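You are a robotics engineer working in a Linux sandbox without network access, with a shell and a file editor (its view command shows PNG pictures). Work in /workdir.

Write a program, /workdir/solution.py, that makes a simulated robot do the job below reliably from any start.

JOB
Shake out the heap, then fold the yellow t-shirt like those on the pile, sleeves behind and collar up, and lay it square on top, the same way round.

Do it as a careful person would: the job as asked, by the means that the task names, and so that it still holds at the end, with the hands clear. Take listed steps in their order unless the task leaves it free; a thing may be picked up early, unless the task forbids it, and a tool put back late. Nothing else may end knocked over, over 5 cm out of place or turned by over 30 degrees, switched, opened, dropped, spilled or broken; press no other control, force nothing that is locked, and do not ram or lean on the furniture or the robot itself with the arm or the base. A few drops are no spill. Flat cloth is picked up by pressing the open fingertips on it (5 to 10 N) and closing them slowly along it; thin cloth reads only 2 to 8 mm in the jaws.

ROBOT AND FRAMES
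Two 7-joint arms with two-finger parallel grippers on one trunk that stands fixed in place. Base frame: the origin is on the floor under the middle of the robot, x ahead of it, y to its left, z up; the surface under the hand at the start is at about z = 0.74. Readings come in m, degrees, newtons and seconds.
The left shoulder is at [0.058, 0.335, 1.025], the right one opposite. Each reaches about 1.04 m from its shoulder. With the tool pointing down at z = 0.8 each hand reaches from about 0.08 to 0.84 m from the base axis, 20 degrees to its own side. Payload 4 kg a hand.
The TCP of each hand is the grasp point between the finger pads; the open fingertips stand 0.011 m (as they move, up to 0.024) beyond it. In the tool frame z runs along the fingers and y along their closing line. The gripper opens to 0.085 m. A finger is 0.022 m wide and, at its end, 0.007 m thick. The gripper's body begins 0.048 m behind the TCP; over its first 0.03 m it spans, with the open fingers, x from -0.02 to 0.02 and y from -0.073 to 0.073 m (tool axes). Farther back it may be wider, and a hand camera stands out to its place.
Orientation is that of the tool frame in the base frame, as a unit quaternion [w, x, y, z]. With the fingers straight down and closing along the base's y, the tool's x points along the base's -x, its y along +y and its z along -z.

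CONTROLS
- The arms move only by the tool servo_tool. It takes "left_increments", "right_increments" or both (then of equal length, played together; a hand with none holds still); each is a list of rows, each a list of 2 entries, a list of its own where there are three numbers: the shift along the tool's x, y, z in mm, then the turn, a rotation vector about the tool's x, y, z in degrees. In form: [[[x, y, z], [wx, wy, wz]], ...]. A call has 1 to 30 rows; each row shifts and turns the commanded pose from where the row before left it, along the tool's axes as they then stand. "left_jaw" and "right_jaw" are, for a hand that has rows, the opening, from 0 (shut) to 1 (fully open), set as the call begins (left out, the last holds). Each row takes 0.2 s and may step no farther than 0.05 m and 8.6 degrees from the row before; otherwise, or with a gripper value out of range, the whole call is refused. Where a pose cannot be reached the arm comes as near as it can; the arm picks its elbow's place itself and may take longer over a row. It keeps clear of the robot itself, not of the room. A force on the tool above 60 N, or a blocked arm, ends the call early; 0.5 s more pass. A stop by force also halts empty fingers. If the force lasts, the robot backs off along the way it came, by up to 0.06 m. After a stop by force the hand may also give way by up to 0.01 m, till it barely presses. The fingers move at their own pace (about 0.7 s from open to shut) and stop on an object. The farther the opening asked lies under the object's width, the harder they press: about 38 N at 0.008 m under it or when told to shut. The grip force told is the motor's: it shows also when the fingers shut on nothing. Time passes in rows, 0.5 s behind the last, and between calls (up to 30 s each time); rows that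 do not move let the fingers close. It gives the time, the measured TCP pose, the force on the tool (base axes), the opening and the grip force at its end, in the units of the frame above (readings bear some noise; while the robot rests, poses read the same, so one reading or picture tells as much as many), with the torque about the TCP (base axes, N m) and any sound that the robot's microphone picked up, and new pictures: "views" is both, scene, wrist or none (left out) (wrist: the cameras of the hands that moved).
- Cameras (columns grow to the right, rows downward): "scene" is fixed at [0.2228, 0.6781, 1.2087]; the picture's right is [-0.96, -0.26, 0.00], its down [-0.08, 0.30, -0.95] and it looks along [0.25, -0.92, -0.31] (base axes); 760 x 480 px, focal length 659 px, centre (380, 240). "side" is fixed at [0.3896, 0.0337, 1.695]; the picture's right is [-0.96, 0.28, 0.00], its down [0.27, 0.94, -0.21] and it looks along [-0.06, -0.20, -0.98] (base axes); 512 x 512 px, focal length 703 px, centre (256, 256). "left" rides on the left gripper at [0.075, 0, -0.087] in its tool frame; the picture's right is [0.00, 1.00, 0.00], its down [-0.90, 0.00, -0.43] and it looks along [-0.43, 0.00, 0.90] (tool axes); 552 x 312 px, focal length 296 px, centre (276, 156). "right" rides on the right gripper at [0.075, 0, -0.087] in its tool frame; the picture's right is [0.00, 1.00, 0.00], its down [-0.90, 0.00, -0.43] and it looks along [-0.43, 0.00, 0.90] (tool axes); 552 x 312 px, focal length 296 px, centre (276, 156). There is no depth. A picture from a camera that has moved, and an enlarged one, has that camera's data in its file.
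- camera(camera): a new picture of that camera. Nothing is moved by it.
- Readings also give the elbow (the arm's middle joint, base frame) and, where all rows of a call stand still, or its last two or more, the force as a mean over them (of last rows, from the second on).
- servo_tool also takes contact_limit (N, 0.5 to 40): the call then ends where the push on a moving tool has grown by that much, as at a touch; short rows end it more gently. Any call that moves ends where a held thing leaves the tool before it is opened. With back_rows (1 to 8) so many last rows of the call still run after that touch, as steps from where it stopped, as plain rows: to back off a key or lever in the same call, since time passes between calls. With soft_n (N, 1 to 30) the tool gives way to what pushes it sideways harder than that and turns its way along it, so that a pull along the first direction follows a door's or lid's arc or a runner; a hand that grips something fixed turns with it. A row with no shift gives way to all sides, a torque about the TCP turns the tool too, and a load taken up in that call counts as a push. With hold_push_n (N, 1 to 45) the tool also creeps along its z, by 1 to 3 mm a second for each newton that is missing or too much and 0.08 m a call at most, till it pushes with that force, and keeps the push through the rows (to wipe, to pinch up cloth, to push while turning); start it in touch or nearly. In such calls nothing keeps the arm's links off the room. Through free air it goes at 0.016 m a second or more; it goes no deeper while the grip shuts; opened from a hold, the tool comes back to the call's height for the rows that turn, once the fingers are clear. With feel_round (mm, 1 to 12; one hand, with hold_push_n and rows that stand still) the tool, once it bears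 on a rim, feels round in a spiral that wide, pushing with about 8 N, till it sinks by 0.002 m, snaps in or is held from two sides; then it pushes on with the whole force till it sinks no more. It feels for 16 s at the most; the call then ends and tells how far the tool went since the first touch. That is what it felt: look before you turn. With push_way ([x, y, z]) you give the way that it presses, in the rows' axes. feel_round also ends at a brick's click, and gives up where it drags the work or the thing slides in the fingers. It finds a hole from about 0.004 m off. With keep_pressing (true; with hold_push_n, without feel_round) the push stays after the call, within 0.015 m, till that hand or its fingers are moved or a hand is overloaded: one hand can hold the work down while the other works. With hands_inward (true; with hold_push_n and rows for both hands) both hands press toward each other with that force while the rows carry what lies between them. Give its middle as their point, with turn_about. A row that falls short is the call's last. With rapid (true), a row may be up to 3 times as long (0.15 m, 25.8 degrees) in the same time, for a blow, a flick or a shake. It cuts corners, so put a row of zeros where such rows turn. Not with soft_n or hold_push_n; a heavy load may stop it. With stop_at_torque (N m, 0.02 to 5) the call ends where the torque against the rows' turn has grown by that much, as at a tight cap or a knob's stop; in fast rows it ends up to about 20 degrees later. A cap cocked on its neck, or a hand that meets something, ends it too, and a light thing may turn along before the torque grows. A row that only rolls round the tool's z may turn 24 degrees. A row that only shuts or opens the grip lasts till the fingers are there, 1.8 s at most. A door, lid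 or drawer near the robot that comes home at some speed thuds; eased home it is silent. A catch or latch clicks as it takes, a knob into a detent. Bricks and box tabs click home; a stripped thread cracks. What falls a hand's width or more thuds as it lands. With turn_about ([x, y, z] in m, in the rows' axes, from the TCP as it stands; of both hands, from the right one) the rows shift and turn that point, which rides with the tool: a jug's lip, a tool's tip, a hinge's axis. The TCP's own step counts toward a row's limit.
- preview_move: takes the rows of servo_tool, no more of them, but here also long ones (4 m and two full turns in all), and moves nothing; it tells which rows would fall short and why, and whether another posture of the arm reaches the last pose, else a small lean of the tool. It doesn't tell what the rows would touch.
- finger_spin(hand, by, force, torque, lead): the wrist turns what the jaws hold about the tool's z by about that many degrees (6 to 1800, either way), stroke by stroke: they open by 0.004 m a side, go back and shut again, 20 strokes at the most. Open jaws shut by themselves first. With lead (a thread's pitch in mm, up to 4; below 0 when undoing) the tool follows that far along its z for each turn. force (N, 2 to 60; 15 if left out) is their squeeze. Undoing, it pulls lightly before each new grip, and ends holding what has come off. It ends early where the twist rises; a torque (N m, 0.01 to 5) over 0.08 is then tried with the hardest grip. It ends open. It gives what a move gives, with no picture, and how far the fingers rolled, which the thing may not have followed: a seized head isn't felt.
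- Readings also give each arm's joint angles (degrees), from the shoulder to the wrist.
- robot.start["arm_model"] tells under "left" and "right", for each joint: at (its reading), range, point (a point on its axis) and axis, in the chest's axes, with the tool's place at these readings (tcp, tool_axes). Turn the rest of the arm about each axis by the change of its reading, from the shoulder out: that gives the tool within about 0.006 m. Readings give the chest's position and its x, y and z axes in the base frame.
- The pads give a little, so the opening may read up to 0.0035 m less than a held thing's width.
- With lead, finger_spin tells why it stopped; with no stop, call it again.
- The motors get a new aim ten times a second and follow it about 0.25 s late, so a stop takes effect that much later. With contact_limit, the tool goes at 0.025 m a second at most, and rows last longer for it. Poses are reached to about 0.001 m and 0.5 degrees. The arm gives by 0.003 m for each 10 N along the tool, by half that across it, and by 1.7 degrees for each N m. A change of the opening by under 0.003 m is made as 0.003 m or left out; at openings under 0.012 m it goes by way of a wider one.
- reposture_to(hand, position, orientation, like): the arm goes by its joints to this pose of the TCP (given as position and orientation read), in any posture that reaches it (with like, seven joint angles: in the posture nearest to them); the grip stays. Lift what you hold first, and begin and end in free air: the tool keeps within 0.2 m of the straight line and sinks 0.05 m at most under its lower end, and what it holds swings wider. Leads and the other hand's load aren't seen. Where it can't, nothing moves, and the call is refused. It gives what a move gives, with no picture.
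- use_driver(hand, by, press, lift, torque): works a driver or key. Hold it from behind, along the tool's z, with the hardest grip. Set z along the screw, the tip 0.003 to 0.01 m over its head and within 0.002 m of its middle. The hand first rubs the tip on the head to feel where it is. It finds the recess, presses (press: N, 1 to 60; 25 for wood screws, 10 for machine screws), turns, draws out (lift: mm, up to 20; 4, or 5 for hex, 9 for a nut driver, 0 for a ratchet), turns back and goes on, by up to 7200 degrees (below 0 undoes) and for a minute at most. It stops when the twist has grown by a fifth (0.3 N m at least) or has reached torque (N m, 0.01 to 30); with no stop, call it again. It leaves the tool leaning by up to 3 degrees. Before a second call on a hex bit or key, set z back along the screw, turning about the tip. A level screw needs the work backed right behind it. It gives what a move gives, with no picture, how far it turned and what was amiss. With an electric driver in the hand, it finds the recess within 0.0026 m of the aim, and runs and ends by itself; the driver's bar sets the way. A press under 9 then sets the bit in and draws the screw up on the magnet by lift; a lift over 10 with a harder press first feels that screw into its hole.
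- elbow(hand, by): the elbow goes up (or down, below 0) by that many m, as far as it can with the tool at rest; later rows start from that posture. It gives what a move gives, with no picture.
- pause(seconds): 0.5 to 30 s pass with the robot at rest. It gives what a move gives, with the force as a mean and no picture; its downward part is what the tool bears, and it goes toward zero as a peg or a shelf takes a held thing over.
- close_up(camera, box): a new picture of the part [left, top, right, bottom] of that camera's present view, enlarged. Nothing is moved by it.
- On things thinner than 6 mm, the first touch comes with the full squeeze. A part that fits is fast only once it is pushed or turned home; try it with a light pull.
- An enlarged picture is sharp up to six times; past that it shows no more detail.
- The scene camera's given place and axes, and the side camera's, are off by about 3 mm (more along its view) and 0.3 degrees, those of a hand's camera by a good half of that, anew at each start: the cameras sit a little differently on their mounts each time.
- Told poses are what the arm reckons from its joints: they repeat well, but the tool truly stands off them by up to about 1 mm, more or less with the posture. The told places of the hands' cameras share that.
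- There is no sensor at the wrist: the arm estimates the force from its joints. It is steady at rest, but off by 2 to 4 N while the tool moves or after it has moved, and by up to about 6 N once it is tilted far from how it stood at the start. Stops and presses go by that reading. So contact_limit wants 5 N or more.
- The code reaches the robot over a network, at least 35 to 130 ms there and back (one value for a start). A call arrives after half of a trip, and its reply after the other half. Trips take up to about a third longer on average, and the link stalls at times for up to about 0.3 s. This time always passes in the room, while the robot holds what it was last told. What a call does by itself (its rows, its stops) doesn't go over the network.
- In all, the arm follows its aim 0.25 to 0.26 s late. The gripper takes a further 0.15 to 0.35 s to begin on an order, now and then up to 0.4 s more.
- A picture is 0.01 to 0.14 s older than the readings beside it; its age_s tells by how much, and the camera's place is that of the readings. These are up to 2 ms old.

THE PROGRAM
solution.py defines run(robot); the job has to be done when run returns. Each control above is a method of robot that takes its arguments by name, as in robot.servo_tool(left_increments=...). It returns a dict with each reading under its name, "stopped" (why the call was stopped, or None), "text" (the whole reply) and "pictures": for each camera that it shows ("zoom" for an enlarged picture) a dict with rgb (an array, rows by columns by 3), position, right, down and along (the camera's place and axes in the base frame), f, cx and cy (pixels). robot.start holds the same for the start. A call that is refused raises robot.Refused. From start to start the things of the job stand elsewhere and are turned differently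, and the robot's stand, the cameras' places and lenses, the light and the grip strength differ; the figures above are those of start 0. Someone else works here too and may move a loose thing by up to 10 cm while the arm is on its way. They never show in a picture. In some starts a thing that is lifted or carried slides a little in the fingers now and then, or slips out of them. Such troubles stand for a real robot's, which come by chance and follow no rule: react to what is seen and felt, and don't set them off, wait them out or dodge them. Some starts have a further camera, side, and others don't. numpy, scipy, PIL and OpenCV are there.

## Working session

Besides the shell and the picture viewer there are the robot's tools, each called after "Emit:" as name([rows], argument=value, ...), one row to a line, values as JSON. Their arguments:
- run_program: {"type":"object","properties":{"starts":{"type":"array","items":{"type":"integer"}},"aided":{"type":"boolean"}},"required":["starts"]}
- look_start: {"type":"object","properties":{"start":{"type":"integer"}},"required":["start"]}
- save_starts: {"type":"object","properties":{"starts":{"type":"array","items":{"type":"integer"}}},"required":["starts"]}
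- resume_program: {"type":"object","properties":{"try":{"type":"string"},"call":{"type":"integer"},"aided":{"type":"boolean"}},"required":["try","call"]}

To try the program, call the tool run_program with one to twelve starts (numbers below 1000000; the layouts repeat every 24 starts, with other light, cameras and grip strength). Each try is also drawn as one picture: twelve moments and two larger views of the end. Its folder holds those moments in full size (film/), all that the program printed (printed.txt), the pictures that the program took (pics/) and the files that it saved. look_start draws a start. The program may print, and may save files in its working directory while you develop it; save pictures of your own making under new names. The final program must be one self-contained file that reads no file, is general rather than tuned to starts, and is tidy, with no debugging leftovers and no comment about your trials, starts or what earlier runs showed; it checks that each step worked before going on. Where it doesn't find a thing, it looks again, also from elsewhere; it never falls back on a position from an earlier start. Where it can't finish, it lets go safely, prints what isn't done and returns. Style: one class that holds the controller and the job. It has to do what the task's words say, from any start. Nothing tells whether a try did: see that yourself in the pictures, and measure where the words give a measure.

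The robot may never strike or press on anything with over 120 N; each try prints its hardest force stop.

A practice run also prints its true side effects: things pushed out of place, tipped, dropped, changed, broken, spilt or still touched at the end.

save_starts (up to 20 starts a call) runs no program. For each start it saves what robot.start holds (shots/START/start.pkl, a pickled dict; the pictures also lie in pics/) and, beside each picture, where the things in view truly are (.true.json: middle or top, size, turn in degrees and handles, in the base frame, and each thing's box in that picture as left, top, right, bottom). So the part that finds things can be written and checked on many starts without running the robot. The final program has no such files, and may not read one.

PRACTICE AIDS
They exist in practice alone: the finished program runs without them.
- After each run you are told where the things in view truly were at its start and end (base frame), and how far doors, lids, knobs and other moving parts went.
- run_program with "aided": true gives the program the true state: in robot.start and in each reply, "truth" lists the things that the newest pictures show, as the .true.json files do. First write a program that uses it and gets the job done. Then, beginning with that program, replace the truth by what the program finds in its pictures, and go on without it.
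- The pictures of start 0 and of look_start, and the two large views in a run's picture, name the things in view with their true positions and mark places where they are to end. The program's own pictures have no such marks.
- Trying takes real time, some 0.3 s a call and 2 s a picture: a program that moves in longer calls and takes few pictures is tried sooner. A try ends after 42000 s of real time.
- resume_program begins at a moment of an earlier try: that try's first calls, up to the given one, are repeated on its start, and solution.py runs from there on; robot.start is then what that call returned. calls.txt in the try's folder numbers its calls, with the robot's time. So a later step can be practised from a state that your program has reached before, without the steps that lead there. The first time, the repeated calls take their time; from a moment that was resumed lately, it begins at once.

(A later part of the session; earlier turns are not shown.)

Emit:
run_program(starts=[4022,4046,4012,4009,4015,4013,4011,4017,4019,4021,4023,4025], aided=true)

```text
start 4022: the program ran to its end; ended at 235 s after 105 calls; force stops 0; side effects: none; picture: runs/025_start4022/film.png
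truly, at the start (base frame, m): yellow t-shirt middle [0.655, 0.341, 0.774], its own corners (two of the hem, then the upper outer ends) [[0.554, 0.315, 0.742], [0.649, 0.309, 0.741], [0.734, 0.284, 0.743], [0.615, 0.436, 0.741]], the middle of its top edge [0.751, 0.388, 0.751], 23% lying open; folded yellow t-shirt middle [0.659, 0.026, 0.778], turned -114.0 degrees; folded yellow t-shirt middle [0.659, 0.027, 0.758], turned -116.0 degrees; pile board middle [0.663, 0.026, 0.744], turned -115.0 degrees
truly, at the end (base frame, m): yellow t-shirt middle [0.643, 0.037, 0.804], its own corners (two of the hem, then the upper outer ends) [[0.687, 0.03, 0.798], [0.659, -0.049, 0.802], [0.685, -0.009, 0.806], [0.693, 0.084, 0.802]], the middle of its top edge [0.728, 0.02, 0.792], 28% lying open; folded yellow t-shirt middle [0.659, 0.026, 0.778], turned -114.0 degrees; folded yellow t-shirt middle [0.659, 0.027, 0.758], turned -116.0 degrees; pile board middle [0.663, 0.026, 0.744], turned -115.0 degrees

start 4046: the program ran to its end; ended at 223 s after 105 calls; force stops 0; side effects: none; picture: runs/025_start4046/film.png
truly, at the start (base frame, m): yellow t-shirt middle [0.655, 0.341, 0.774], its own corners (two of the hem, then the upper outer ends) [[0.554, 0.315, 0.742], [0.649, 0.309, 0.741], [0.734, 0.284, 0.743], [0.615, 0.436, 0.741]], the middle of its top edge [0.751, 0.388, 0.751], 23% lying open; folded yellow t-shirt middle [0.659, 0.026, 0.778], turned -114.0 degrees; folded yellow t-shirt middle [0.659, 0.027, 0.758], turned -116.0 degrees; pile board middle [0.663, 0.026, 0.744], turned -115.0 degrees
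truly, at the end (base frame, m): yellow t-shirt middle [0.651, 0.036, 0.803], its own corners (two of the hem, then the upper outer ends) [[0.732, 0.055, 0.797], [0.673, -0.019, 0.798], [0.667, 0.0, 0.793], [0.701, 0.05, 0.794]], the middle of its top edge [0.739, 0.006, 0.79], 27% lying open; folded yellow t-shirt middle [0.659, 0.026, 0.778], turned -114.0 degrees; folded yellow t-shirt middle [0.659, 0.027, 0.758], turned -116.0 degrees; pile board middle [0.663, 0.026, 0.744], turned -115.0 degrees

start 4012: the program ran to its end; ended at 349 s after 137 calls; force stops 0; side effects: none; picture: runs/025_start4012/film.png
truly, at the start (base frame, m): yellow t-shirt middle [0.555, 0.062, 0.774], its own corners (two of the hem, then the upper outer ends) [[0.453, 0.084, 0.742], [0.535, 0.036, 0.741], [0.601, -0.024, 0.743], [0.561, 0.166, 0.741]], the middle of its top edge [0.662, 0.062, 0.751], 23% lying open; folded yellow t-shirt middle [0.566, -0.266, 0.778], turned -95.0 degrees; folded yellow t-shirt middle [0.569, -0.263, 0.758], turned -96.0 degrees; pile board middle [0.57, -0.264, 0.744], turned -95.0 degrees
truly, at the end (base frame, m): yellow t-shirt middle [0.484, 0.026, 0.755], its own corners (two of the hem, then the upper outer ends) [[0.496, 0.058, 0.762], [0.389, 0.136, 0.759], [0.581, 0.013, 0.741], [0.599, -0.039, 0.745]], the middle of its top edge [0.446, -0.043, 0.743], 39% lying open; folded yellow t-shirt middle [0.566, -0.266, 0.778], turned -95.0 degrees; folded yellow t-shirt middle [0.569, -0.263, 0.758], turned -96.0 degrees; pile board middle [0.57, -0.264, 0.744], turned -95.0 degrees
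                                     ^^^^^^^^^^^^^^^^^^^
<run_path>.GiveUp: cap

start 4009: the program ran to its end; ended at 352 s after 151 calls; force stops 0; side effects: none; picture: runs/025_start4009/film.png
truly, at the start (base frame, m): yellow t-shirt middle [0.535, -0.056, 0.774], its own corners (two of the hem, then the upper outer ends) [[0.431, -0.067, 0.742], [0.524, -0.087, 0.741], [0.605, -0.124, 0.743], [0.509, 0.044, 0.741]], the middle of its top edge [0.637, -0.024, 0.751], 23% lying open; folded yellow t-shirt middle [0.409, -0.268, 0.778], turned -68.0 degrees; folded yellow t-shirt middle [0.41, -0.261, 0.758], turned -70.0 degrees; pile board middle [0.411, -0.265, 0.744], turned -69.0 degrees
truly, at the end (base frame, m): yellow t-shirt middle [0.401, -0.273, 0.803], its own corners (two of the hem, then the upper outer ends) [[0.435, -0.228, 0.797], [0.45, -0.271, 0.808], [0.466, -0.31, 0.798], [0.439, -0.217, 0.796]], the middle of its top edge [0.496, -0.242, 0.79], 30% lying open; folded yellow t-shirt middle [0.409, -0.268, 0.778], turned -68.0 degrees; folded yellow t-shirt middle [0.41, -0.261, 0.758], turned -70.0 degrees; pile board middle [0.411, -0.265, 0.744], turned -69.0 degrees

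start 4015: the program ran to its end; ended at 367 s after 136 calls; force stops 0; side effects: none; picture: runs/025_start4015/film.png
truly, at the start (base frame, m): yellow t-shirt middle [0.578, 0.077, 0.774], its own corners (two of the hem, then the upper outer ends) [[0.476, 0.099, 0.742], [0.558, 0.051, 0.741], [0.623, -0.009, 0.743], [0.585, 0.181, 0.741]], the middle of its top edge [0.685, 0.077, 0.751], 23% lying open; folded yellow t-shirt middle [0.592, -0.201, 0.778], turned -105.0 degrees; folded yellow t-shirt middle [0.594, -0.2, 0.758], turned -106.0 degrees; pile board middle [0.596, -0.2, 0.744], turned -105.0 degrees
truly, at the end (base frame, m): yellow t-shirt middle [0.567, 0.182, 0.76], its own corners (two of the hem, then the upper outer ends) [[0.657, 0.117, 0.742], [0.495, 0.096, 0.755], [0.472, 0.115, 0.741], [0.731, 0.282, 0.744]], the middle of its top edge [0.603, 0.206, 0.741], 31% lying open
                                     ^^^^^^^^^^^^^^^^^^^
<run_path>.GiveUp: cap

start 4013: the program ran to its end; ended at 348 s after 161 calls; force stops 0; side effects: none; picture: runs/025_start4013/film.png
truly, at the start (base frame, m): yellow t-shirt middle [0.652, -0.287, 0.774], its own corners (two of the hem, then the upper outer ends) [[0.552, -0.317, 0.742], [0.647, -0.319, 0.741], [0.733, -0.34, 0.743], [0.607, -0.194, 0.741]], the middle of its top edge [0.745, -0.235, 0.751], 22% lying open; folded yellow t-shirt middle [0.624, -0.517, 0.778], turned -77.0 degrees; folded yellow t-shirt middle [0.626, -0.51, 0.758], turned -79.0 degrees; pile board middle [0.627, -0.515, 0.744], turned -78.0 degrees
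truly, at the end (base frame, m): yellow t-shirt middle [0.605, -0.114, 0.748], its own corners (two of the hem, then the upper outer ends) [[0.787, -0.19, 0.771], [0.744, -0.247, 0.768], [0.479, -0.115, 0.756], [0.565, -0.024, 0.751]], the middle of its top edge [0.461, -0.016, 0.742], 49% lying open; folded yellow t-shirt middle [0.626, -0.51, 0.758], turned -79.0 degrees; folded yellow t-shirt middle [0.624, -0.517, 0.778], turned -77.0 degrees; pile board middle [0.627, -0.515, 0.744], turned -78.0 degrees; gift box leaflet middle [0.621, -0.01, 0.523], turned -90.0 degrees
                                     ^^^^^^^^^^^^^^^^^^^
<run_path>.GiveUp: cap

start 4011: the program ran to its end; ended at 349 s after 143 calls; force stops 0; side effects: none; picture: runs/025_start4011/film.png
truly, at the start (base frame, m): yellow t-shirt middle [0.531, 0.027, 0.774], its own corners (two of the hem, then the upper outer ends) [[0.428, 0.01, 0.742], [0.522, -0.005, 0.741], [0.604, -0.037, 0.743], [0.499, 0.125, 0.741]], the middle of its top edge [0.63, 0.065, 0.751], 23% lying open; folded yellow t-shirt middle [0.631, -0.268, 0.778], turned -111.0 degrees; folded yellow t-shirt middle [0.631, -0.268, 0.758], turned -113.0 degrees; pile board middle [0.635, -0.268, 0.744], turned -112.0 degrees
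truly, at the end (base frame, m): yellow t-shirt middle [0.515, 0.132, 0.748], its own corners (two of the hem, then the upper outer ends) [[0.62, 0.319, 0.749], [0.395, 0.299, 0.75], [0.333, 0.061, 0.749], [0.614, 0.094, 0.745]], the middle of its top edge [0.546, -0.017, 0.742], 78% lying open; folded yellow t-shirt middle [0.631, -0.268, 0.778], turned -111.0 degrees; folded yellow t-shirt middle [0.631, -0.268, 0.758], turned -113.0 degrees; pile board middle [0.635, -0.268, 0.744], turned -112.0 degrees
                                     ^^^^^^^^^^^^^^^^^^^
<run_path>.GiveUp: cap

start 4017: the program ran to its end; ended at 365 s after 160 calls; force stops 0; side effects: none; picture: runs/025_start4017/film.png
truly, at the start (base frame, m): yellow t-shirt middle [0.501, -0.099, 0.774], its own corners (two of the hem, then the upper outer ends) [[0.398, -0.115, 0.742], [0.491, -0.131, 0.741], [0.573, -0.164, 0.743], [0.47, 0.0, 0.741]], the middle of its top edge [0.601, -0.062, 0.751], 23% lying open; folded yellow t-shirt middle [0.648, -0.342, 0.778], turned -70.0 degrees; folded yellow t-shirt middle [0.649, -0.334, 0.758], turned -71.0 degrees; pile board middle [0.651, -0.339, 0.744], turned -71.0 degrees
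truly, at the end (base frame, m): yellow t-shirt middle [0.426, 0.022, 0.745], its own corners (two of the hem, then the upper outer ends) [[0.358, 0.243, 0.742], [0.586, 0.172, 0.742], [0.591, -0.122, 0.751], [0.43, 0.002, 0.75]], the middle of its top edge [0.359, -0.132, 0.746], 78% lying open; folded yellow t-shirt middle [0.648, -0.342, 0.778], turned -70.0 degrees; folded yellow t-shirt middle [0.649, -0.334, 0.758], turned -71.0 degrees; pile board middle [0.651, -0.339, 0.744], turned -71.0 degrees
                                     ^^^^^^^^^^^^^^^^^^^
<run_path>.GiveUp: cap

start 4019: the program ran to its end; ended at 381 s after 157 calls; force stops 0; side effects: none; picture: runs/025_start4019/film.png
truly, at the start (base frame, m): yellow t-shirt middle [0.443, 0.011, 0.774], its own corners (two of the hem, then the upper outer ends) [[0.339, 0.005, 0.742], [0.431, -0.02, 0.741], [0.51, -0.06, 0.743], [0.422, 0.112, 0.741]], the middle of its top edge [0.546, 0.038, 0.751], 23% lying open; folded yellow t-shirt middle [0.588, -0.276, 0.778], turned -123.0 degrees; folded yellow t-shirt middle [0.586, -0.272, 0.758], turned -124.0 degrees; pile board middle [0.592, -0.276, 0.744], turned -124.0 degrees
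truly, at the end (base frame, m): yellow t-shirt middle [0.41, 0.149, 0.746], its own corners (two of the hem, then the upper outer ends) [[0.54, -0.027, 0.742], [0.551, 0.151, 0.742], [0.443, 0.312, 0.741], [0.253, 0.006, 0.76]], the middle of its top edge [0.276, 0.24, 0.757], 81% lying open; folded yellow t-shirt middle [0.588, -0.276, 0.778], turned -123.0 degrees; folded yellow t-shirt middle [0.586, -0.272, 0.758], turned -124.0 degrees; pile board middle [0.592, -0.276, 0.744], turned -124.0 degrees
                                     ^^^^^^^^^^^^^^^^^^^
<run_path>.GiveUp: cap

start 4021: the program ran to its end; ended at 383 s after 149 calls; force stops 0; side effects: none; picture: runs/025_start4021/film.png
truly, at the start (base frame, m): yellow t-shirt middle [0.531, -0.044, 0.774], its own corners (two of the hem, then the upper outer ends) [[0.43, -0.069, 0.742], [0.524, -0.076, 0.741], [0.609, -0.102, 0.743], [0.491, 0.052, 0.741]], the middle of its top edge [0.627, 0.002, 0.751], 23% lying open; folded yellow t-shirt middle [0.558, -0.279, 0.778], turned -79.0 degrees; folded yellow t-shirt middle [0.56, -0.272, 0.758], turned -81.0 degrees; pile board middle [0.561, -0.276, 0.744], turned -80.0 degrees
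truly, at the end (base frame, m): yellow t-shirt middle [0.519, 0.134, 0.758], its own corners (two of the hem, then the upper outer ends) [[0.422, 0.24, 0.742], [0.462, 0.03, 0.745], [0.524, -0.069, 0.749], [0.493, 0.204, 0.778]], the middle of its top edge [0.575, 0.139, 0.742], 33% lying open
                                     ^^^^^^^^^^^^^^^^^^^
<run_path>.GiveUp: cap

start 4023: the program ran to its end; ended at 298 s after 125 calls; force stops 0; side effects: none; picture: runs/025_start4023/film.png
truly, at the start (base frame, m): yellow t-shirt middle [0.471, 0.064, 0.774], its own corners (two of the hem, then the upper outer ends) [[0.367, 0.06, 0.742], [0.458, 0.034, 0.741], [0.536, -0.009, 0.743], [0.452, 0.166, 0.741]], the middle of its top edge [0.575, 0.089, 0.751], 23% lying open; folded yellow t-shirt middle [0.585, -0.197, 0.778], turned -75.0 degrees; folded yellow t-shirt middle [0.587, -0.19, 0.758], turned -77.0 degrees; pile board middle [0.588, -0.194, 0.744], turned -76.0 degrees
truly, at the end (base frame, m): yellow t-shirt middle [0.574, -0.195, 0.802], its own corners (two of the hem, then the upper outer ends) [[0.642, -0.147, 0.799], [0.626, -0.194, 0.797], [0.622, -0.218, 0.799], [0.608, -0.145, 0.797]], the middle of its top edge [0.666, -0.18, 0.79], 28% lying open; folded yellow t-shirt middle [0.585, -0.197, 0.778], turned -75.0 degrees; folded yellow t-shirt middle [0.587, -0.19, 0.758], turned -77.0 degrees; pile board middle [0.588, -0.194, 0.744], turned -76.0 degrees

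start 4025: the program ran to its end; ended at 363 s after 145 calls; force stops 0; side effects: none; picture: runs/025_start4025/film.png
truly, at the start (base frame, m): yellow t-shirt middle [0.541, 0.043, 0.774], its own corners (two of the hem, then the upper outer ends) [[0.446, 0.001, 0.742], [0.54, 0.011, 0.741], [0.628, 0.001, 0.743], [0.485, 0.131, 0.741]], the middle of its top edge [0.627, 0.106, 0.751], 23% lying open; folded yellow t-shirt middle [0.492, -0.182, 0.778], turned -99.0 degrees; folded yellow t-shirt middle [0.494, -0.18, 0.758], turned -101.0 degrees; pile board middle [0.496, -0.181, 0.744], turned -100.0 degrees
truly, at the end (base frame, m): yellow t-shirt middle [0.437, 0.137, 0.746], its own corners (two of the hem, then the upper outer ends) [[0.554, 0.006, 0.753], [0.286, 0.011, 0.75], [0.307, 0.232, 0.747], [0.654, 0.216, 0.741]], the middle of its top edge [0.439, 0.316, 0.742], 79% lying open; folded yellow t-shirt middle [0.492, -0.182, 0.778], turned -99.0 degrees; folded yellow t-shirt middle [0.494, -0.18, 0.758], turned -101.0 degrees; pile board middle [0.496, -0.181, 0.744], turned -100.0 degrees
                                     ^^^^^^^^^^^^^^^^^^^
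<run_path>.GiveUp: cap
```

```bash
cd /workdir; ls runs | tail -14; for s in 4022 4046 4012 4009 4015 4013 4011 4017 4019 4021 4023 4025; do echo "== $s"; grep -E "WAY|PRINT|NOTE (flat|square|fake|clear|variant|span)" runs/025_start$s/log.txt | sed -E 's/^\[ *[0-9]+ +([0-9.]+)\]/\1/; s/NOTE //' | cut -c1-150 | tr '\n' ';' | sed 's/;/; /g'; echo; done
```

```text
023_start3020
023_start3022
025_start4009
025_start4011
025_start4012
025_start4013
025_start4015
025_start4017
025_start4019
025_start4021
025_start4022
025_start4023
025_start4025
025_start4046
== 4022
0.0 variant {}; 52.8 span 0.434; 65.8 WAY corners; 84.9 span 0.25; 100.1 WAY hem; 105.3 flat R([0.66  0.349] 164.0 L0.385 W0.286) call 40; 233.8 square True sun [-0.001  0.016] turn 5.63 waves 1.05 over 0.017; 
== 4046
0.0 variant {}; 49.6 span 0.432; 62.9 WAY corners; 80.9 span 0.25; 93.8 WAY hem; 99.2 flat R([0.659 0.345] 168.1 L0.389 W0.286) call 40; 222.2 square True sun [0.01  0.009] turn -0.27 waves 1.02 over 0.013; 
== 4012
0.0 variant {'toss_first': 1}; 82.5 PRINT Shaking out anew: the cloth is not in the fingers; 127.8 span 0.281; 140.9 WAY corners; 163.8 PRINT Shaking out anew: the cloth is not in the fingers; 213.5 span 0.329; 225.9 WAY corners; 247.4 span 0.219; 260.0 WAY corners; 285.0 span 0.417; 285.8 PRINT Shaking out anew: the cloth is not in the fingers; 335.3 span 0.296; 349.1 WAY corners; 
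== 4009
0.0 variant {'fake': 1}; 53.1 span 0.465; 65.5 WAY corners; 86.4 span 0.26; 99.6 WAY hem; 120.8 span 0.251; 134.9 WAY hem; 140.4 fake off False; 156.9 span 0.25; 170.5 WAY hem; 194.2 span 0.465; 205.4 WAY sleeves; 221.7 span 0.253; 235.6 WAY hem; 240.0 flat R([0.494 0.169] -131.8 L0.389 W0.275) call 103; 351.5 square True sun [ 0.018 -0.001] turn -3.951 waves 0.984 over 0.013; 
== 4015
0.0 variant {'fake': 1}; 57.2 span 0.432; 70.6 WAY corners; 91.0 span 0.25; 98.9 PRINT Shaking out anew: a move was cut short; 144.2 span 0.465; 157.7 WAY corners; 179.7 span 0.465; 193.0 WAY corners; 213.6 span 0.253; 220.5 PRINT Shaking out anew: a move was cut short; 264.4 span 0.428; 277.0 WAY corners; 299.4 span 0.465; 313.4 WAY corners; 337.1 span 0.261; 345.6 PRINT Shaking out anew: a move was cut short; 
== 4013
0.0 variant {'fake': 1}; 49.2 span 0.424; 61.1 WAY corners; 77.2 span 0.255; 90.5 WAY hem; 109.0 span 0.25; 122.2 WAY hem; 125.7 fake off False; 138.7 span 0.227; 150.3 WAY hem; 171.2 span 0.25; 184.5 WAY hem; 212.1 WAY toss; 230.0 span 0.448; 242.4 WAY corners; 258.9 span 0.465; 271.2 WAY corners; 291.5 span 0.26; 305.3 WAY hem; 310.3 flat R([ 0.611 -0.11 ] 146.1 L0.387 W0.286) call 144; 
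== 4011
0.0 variant {'reject': 1}; 52.3 span 0.437; 64.3 WAY corners; 86.9 span 0.251; 100.7 WAY hem; 104.5 flat R([0.58  0.148] -134.2 L0.389 W0.291) call 41; 217.9 square True sun [0.013 0.001] turn -1.007 waves 1.0 over 0.016; 217.9 PRINT Attempt 1 did not come off: the shirt does not lie neatly on the pile; 226.8 clear_pile; 271.4 cleared; 300.6 span 0.387; 312.6 WAY corners; 335.8 span 0.346; 348.8 WAY corners; 
== 4017
0.0 variant {'reject': 1}; 49.6 span 0.424; 61.2 WAY corners; 83.8 span 0.465; 97.5 WAY corners; 120.8 span 0.423; 132.4 WAY corners; 154.4 span 0.264; 168.4 WAY hem; 172.5 flat R([0.526 0.059] -134.4 L0.387 W0.287) call 73; 269.9 square True sun [0.025 0.007] turn 2.46 waves 1.027 over 0.014; 269.9 PRINT Attempt 1 did not come off: the shirt does not lie neatly on the pile; 279.4 clear_pile; 324.2 cleared; 353.4 span 0.324; 365.0 WAY corners; 
== 4019
0.0 variant {'slip_shake': (2, ('left',))}; 54.6 span 0.424; 67.1 WAY corners; 93.0 span 0.254; 100.6 PRINT Shaking out anew: the cloth is not in the fingers; 150.2 span 0.393; 162.3 WAY corners; 184.6 span 0.355; 197.7 WAY corners; 222.1 span 0.465; 234.2 WAY corners; 258.8 span 0.465; 270.6 WAY corners; 303.4 WAY toss; 329.4 span 0.465; 341.1 WAY corners; 369.3 span 0.304; 381.2 WAY corners; 
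== 4021
0.0 variant {'slip': (2, ('left',))}; 51.9 span 0.413; 63.5 WAY corners; 90.0 span 0.252; 104.3 WAY hem; 108.6 flat R([0.487 0.124] -132.6 L0.383 W0.282) call 42; 213.7 PRINT Attempt 1 did not come off: the cloth is not in the fingers; 244.4 clear_pile; 251.9 cleared; 289.0 span 0.323; 302.0 WAY corners; 328.6 span 0.239; 340.6 WAY corners; 363.8 PRINT Shaking out anew: a move was cut short; 
== 4023
0.0 variant {'slip_shake': (1, ('right',))}; 51.4 span 0.423; 58.7 PRINT Shaking out anew: the cloth is not in the fingers; 100.5 span 0.429; 113.1 WAY corners; 138.1 span 0.42; 150.1 WAY corners; 168.1 span 0.256; 182.6 WAY hem; 187.8 flat R([0.535 0.214] -134.0 L0.387 W0.289) call 78; 297.2 square True sun [0.008 0.006] turn -0.203 waves 1.077 over 0.008; 
== 4025
0.0 variant {'slip_fold': (3, ('left',))}; 56.5 span 0.421; 69.5 WAY corners; 88.9 span 0.256; 103.6 WAY hem; 107.5 flat R([0.479 0.217] -133.0 L0.388 W0.286) call 41; 169.4 PRINT Attempt 1 did not come off: the cloth is not in the fingers; 194.6 clear_pile; 201.3 cleared; 234.5 span 0.379; 248.3 WAY corners; 272.4 span 0.465; 286.4 WAY corners; 311.9 span 0.25; 325.5 WAY hem; 347.4 span 0.25; 362.7 WAY hem; 
```

```bash
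cd /workdir; cat > ss.py <<'EOF'
import sys,glob,cv2,numpy as np
rows=[]
for s in sys.argv[2:]:
    a,_,r=s.partition(':'); fs=sorted(glob.glob(f'runs/025_start{a}/s[0-9][0-9]*.png'))
    if r: i,j=map(int,r.split('-')); fs=fs[i:j]
    ims=[cv2.resize(cv2.imread(f)[50:490,40:500],(230,220),interpolation=cv2.INTER_AREA) for f in fs]
    for im,f in zip(ims,fs): cv2.putText(im,a+' '+f.split('/')[-1][:3],(2,12),0,.45,(255,255,255),1)
    while len(ims)%8: ims.append(ims[0]*0)
    rows+=[np.hstack(ims[k:k+8]) for k in range(0,len(ims),8)]
cv2.imwrite(sys.argv[1],np.vstack(rows))
EOF
python3 ss.py r25a.png 4012 4017 4019; python3 ss.py r25b.png 4015 4013:0-8 4021:5-20 4025:4-12 4011:6-20 4023:0-5;  grep -B6 -A1 "cut short" runs/025_start4015/log.txt | cut -c1-420 | head -30; grep -B5 "cut short" runs/025_start4021/log.txt | cut -c1-420
```

```text
[ 1292  90.2] #31 servo_tool rows=9 {'rapid': True} | l 0.7018 0.2240 1.2583 E 0.28 0.24 1.37 F 0.3 0.9 -0.4 w 4.0 | r 0.4790 0.1328 1.2596 E 0.17 -0.14 1.38 F 2.7 1.0 -1.4 w 3.2 
[ 1316  91.0] #32 servo_tool rows=1 {'contact_limit': 5.0} | l 0.7052 0.2255 1.2584 E 0.28 0.24 1.37 F -1.2 0.5 0.9 w 4.0 | r 0.4765 0.1317 1.2606 E 0.17 -0.14 1.38 F 3.7 0.2 -1.4 w 3.2 
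[ 1316  91.0] NOTE span 0.25
[ 1344  92.1] #33 servo_tool rows=1 {} | l 0.7051 0.2255 1.2583 E 0.28 0.24 1.37 F -1.3 0.3 0.9 w 4.0 | r 0.4764 0.1316 1.2601 E 0.17 -0.14 1.38 F 3.4 0.4 -1.3 w 3.2 
[ 1425  95.5] #34 servo_tool rows=4 {'rapid': True} | l 0.7059 0.2250 1.2570 E 0.29 0.23 1.37 F -1.2 -0.2 -0.5 w 4.0 | r 0.4760 0.1311 1.2602 E 0.17 -0.14 1.38 F 3.0 2.1 -1.0 w 3.2 
[ 1521  98.9] #35 servo_tool rows=13 {'rapid': True} | l 0.6960 0.2029 0.9513 E 0.38 0.19 1.26 F -3.3 -2.3 -0.9 w 4.0 | r 0.4771 0.0787 0.9921 E 0.21 -0.08 1.33 F 2.5 1.9 -0.4 w 3.2 ODD {'right hand out of reach, approached as far as the arm can': 'row 10 (row 10: the arm would meet the other arm; short by 0'}
[ 1521  98.9] PRINT Shaking out anew: a move was cut short
[ 1628 103.4] #36 servo_tool rows=22 {} | l 0.6920 0.2465 1.0050 E 0.38 0.24 1.28 F -1.5 -2.6 0.4 w 4.0 | r 0.4750 0.1219 1.0151 E 0.22 -0.07 1.31 F 2.7 1.7 -1.5 w 3.2 ODD {'right hand out of reach, approached as far as the arm can': 'row 16 (row 16: the arm would meet the other arm; short by 0'}
--
[ 3648 211.9] #79 servo_tool rows=9 {'rapid': True} | l 0.7059 0.2254 1.2593 E 0.28 0.24 1.37 F 1.2 -0.8 1.0 w 4.0 | r 0.4756 0.1341 1.2585 E 0.21 -0.18 1.39 F 0.4 1.1 -0.2 w 3.2 
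[ 3683 213.6] #80 servo_tool rows=1 {'contact_limit': 5.0} | l 0.7076 0.2263 1.2601 E 0.28 0.24 1.37 F 0.1 -0.4 0.5 w 4.0 | r 0.4736 0.1334 1.2602 E 0.21 -0.18 1.39 F 1.1 0.8 -0.6 w 3.2 
[ 3683 213.6] NOTE span 0.253
[ 3705 214.4] #81 servo_tool rows=1 {} | l 0.7076 0.2262 1.2598 E 0.28 0.24 1.37 F 0.1 -0.4 0.7 w 4.0 | r 0.4739 0.1334 1.2607 E 0.21 -0.18 1.39 F 1.1 0.7 -0.2 w 3.2 
[ 3789 217.9] #82 servo_tool rows=4 {'rapid': True} | l 0.7072 0.2263 1.2598 E 0.28 0.23 1.37 F -1.2 1.0 0.1 w 4.0 | r 0.4737 0.1331 1.2610 E 0.21 -0.18 1.39 F 2.9 0.4 0.1 w 3.2 
[ 3867 220.5] #83 servo_tool rows=13 {'rapid': True} | l 0.7107 0.1659 0.9953 E 0.38 0.18 1.25 F -0.9 -0.2 -0.2 w 4.0 | r 0.4764 0.0735 1.0009 E 0.27 -0.15 1.35 F 0.1 1.4 0.9 w 3.2 ODD {'right hand out of reach, approached as far as the arm can': 'row 9 (row 9: the arm would meet the other arm; short by 0.0'}
[ 3867 220.5] PRINT Shaking out anew: a move was cut short
[ 4003 225.3] #84 servo_tool rows=21 {} | l 0.7113 0.2281 1.0386 E 0.38 0.23 1.28 F 2.1 1.1 0.1 w 4.0 | r 0.4817 0.1359 1.0523 E 0.28 -0.11 1.31 F -0.4 1.4 0.0 w 3.2 ODD {'right hand out of reach, approached as far as the arm can': 'row 14 (row 14: the arm would meet the other arm; short by 0'}
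--
[ 6050 336.3] #127 servo_tool rows=9 {'rapid': True} | l 0.7092 0.2291 1.2603 E 0.28 0.25 1.37 F -0.2 -0.2 1.4 w 4.0 | r 0.4755 0.1344 1.2614 E 0.20 -0.15 1.38 F 2.7 -1.0 -1.1 w 3.2 
[ 6066 337.1] #128 servo_tool rows=1 {'contact_limit': 5.0} | l 0.7111 0.2301 1.2599 E 0.28 0.25 1.37 F -1.1 -0.4 1.2 w 4.0 | r 0.4741 0.1336 1.2617 E 0.20 -0.15 1.38 F 3.2 -1.0 -1.5 w 3.2 
[ 6066 337.1] NOTE span 0.261
[ 6084 338.0] #129 servo_tool rows=1 {} | l 0.7112 0.2299 1.2601 E 0.28 0.25 1.37 F -1.0 -0.4 1.0 w 4.0 | r 0.4743 0.1337 1.2613 E 0.20 -0.15 1.38 F 3.1 -1.0 -1.6 w 3.2 
[ 6179 341.7] #130 servo_tool rows=4 {'rapid': True} | l 0.7113 0.2296 1.2598 E 0.29 0.23 1.36 F -1.9 -0.2 0.1 w 4.0 | r 0.4740 0.1331 1.2623 E 0.20 -0.15 1.38 F 3.6 0.1 -1.1 w 3.2 
[ 6267 345.6] #131 servo_tool rows=13 {'rapid': True} | l 0.7020 0.2056 0.9547 E 0.39 0.21 1.26 F -0.7 -1.2 -1.6 w 4.0 | r 0.4698 0.0864 0.9865 E 0.23 -0.11 1.34 F 1.0 -0.2 -1.0 w 3.2 ODD {'right hand out of reach, approached as far as the arm can': 'row 10 (row 10: the arm would meet the other arm; short by 0'}
[ 6267 345.6] PRINT Shaking out anew: a move was cut short
[ 6351 349.5] #132 servo_tool rows=22 {} | l 0.7112 0.2444 1.0359 E 0.38 0.23 1.28 F 1.1 -0.8 -4.6 w 4.0 | r 0.4788 0.1249 1.0347 E 0.25 -0.09 1.31 F 2.1 0.8 -1.6 w 3.2 ODD {'stopped': 'stopped in row 17 (left hand): the arm was blocked (arm near'}
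[ 6618 354.8] #141 servo_tool rows=4 {} | l 0.5425 0.2290 0.7685 E 0.33 0.17 1.31 F 0.0 -0.3 2.7 w 29.5 | r 0.5440 -0.0714 0.7688 E 0.45 -0.35 1.19 F 0.1 0.6 2.3 w 30.4 
[ 6639 356.0] #142 servo_tool rows=3 {'hold_push_n': 7.0} | l 0.5424 0.2290 0.7673 E 0.33 0.18 1.31 F -0.7 0.5 6.8 w 30.1 | r 0.5439 -0.0716 0.7667 E 0.45 -0.35 1.18 F 0.5 0.1 5.2 w 30.4 
[ 6760 361.8] #143 servo_tool rows=2 {'hold_push_n': 7.0} | l 0.5428 0.2286 0.7676 E 0.33 0.17 1.30 F 0.0 1.2 6.7 w 4.0 | r 0.5440 -0.0710 0.7667 E 0.45 -0.35 1.19 F -0.3 -1.2 7.1 w 4.0 
[ 6760 361.8] NOTE held [0.004, 0.004]  (0, 0)
[ 6797 363.8] #144 servo_tool rows=7 {'rapid': True} | l 0.5170 0.2357 1.0611 E 0.20 0.21 1.40 F 2.1 0.5 -0.2 w 4.0 | r 0.5299 -0.0617 1.0113 E 0.40 -0.35 1.27 F 2.3 2.8 -0.3 w 4.0 ODD {'right hand out of reach, approached as far as the arm can': 'row 5 (row 5: joint 1 at its end (1 is at the shoulder); sho'}
[ 6797 363.8] PRINT Shaking out anew: a move was cut short
```

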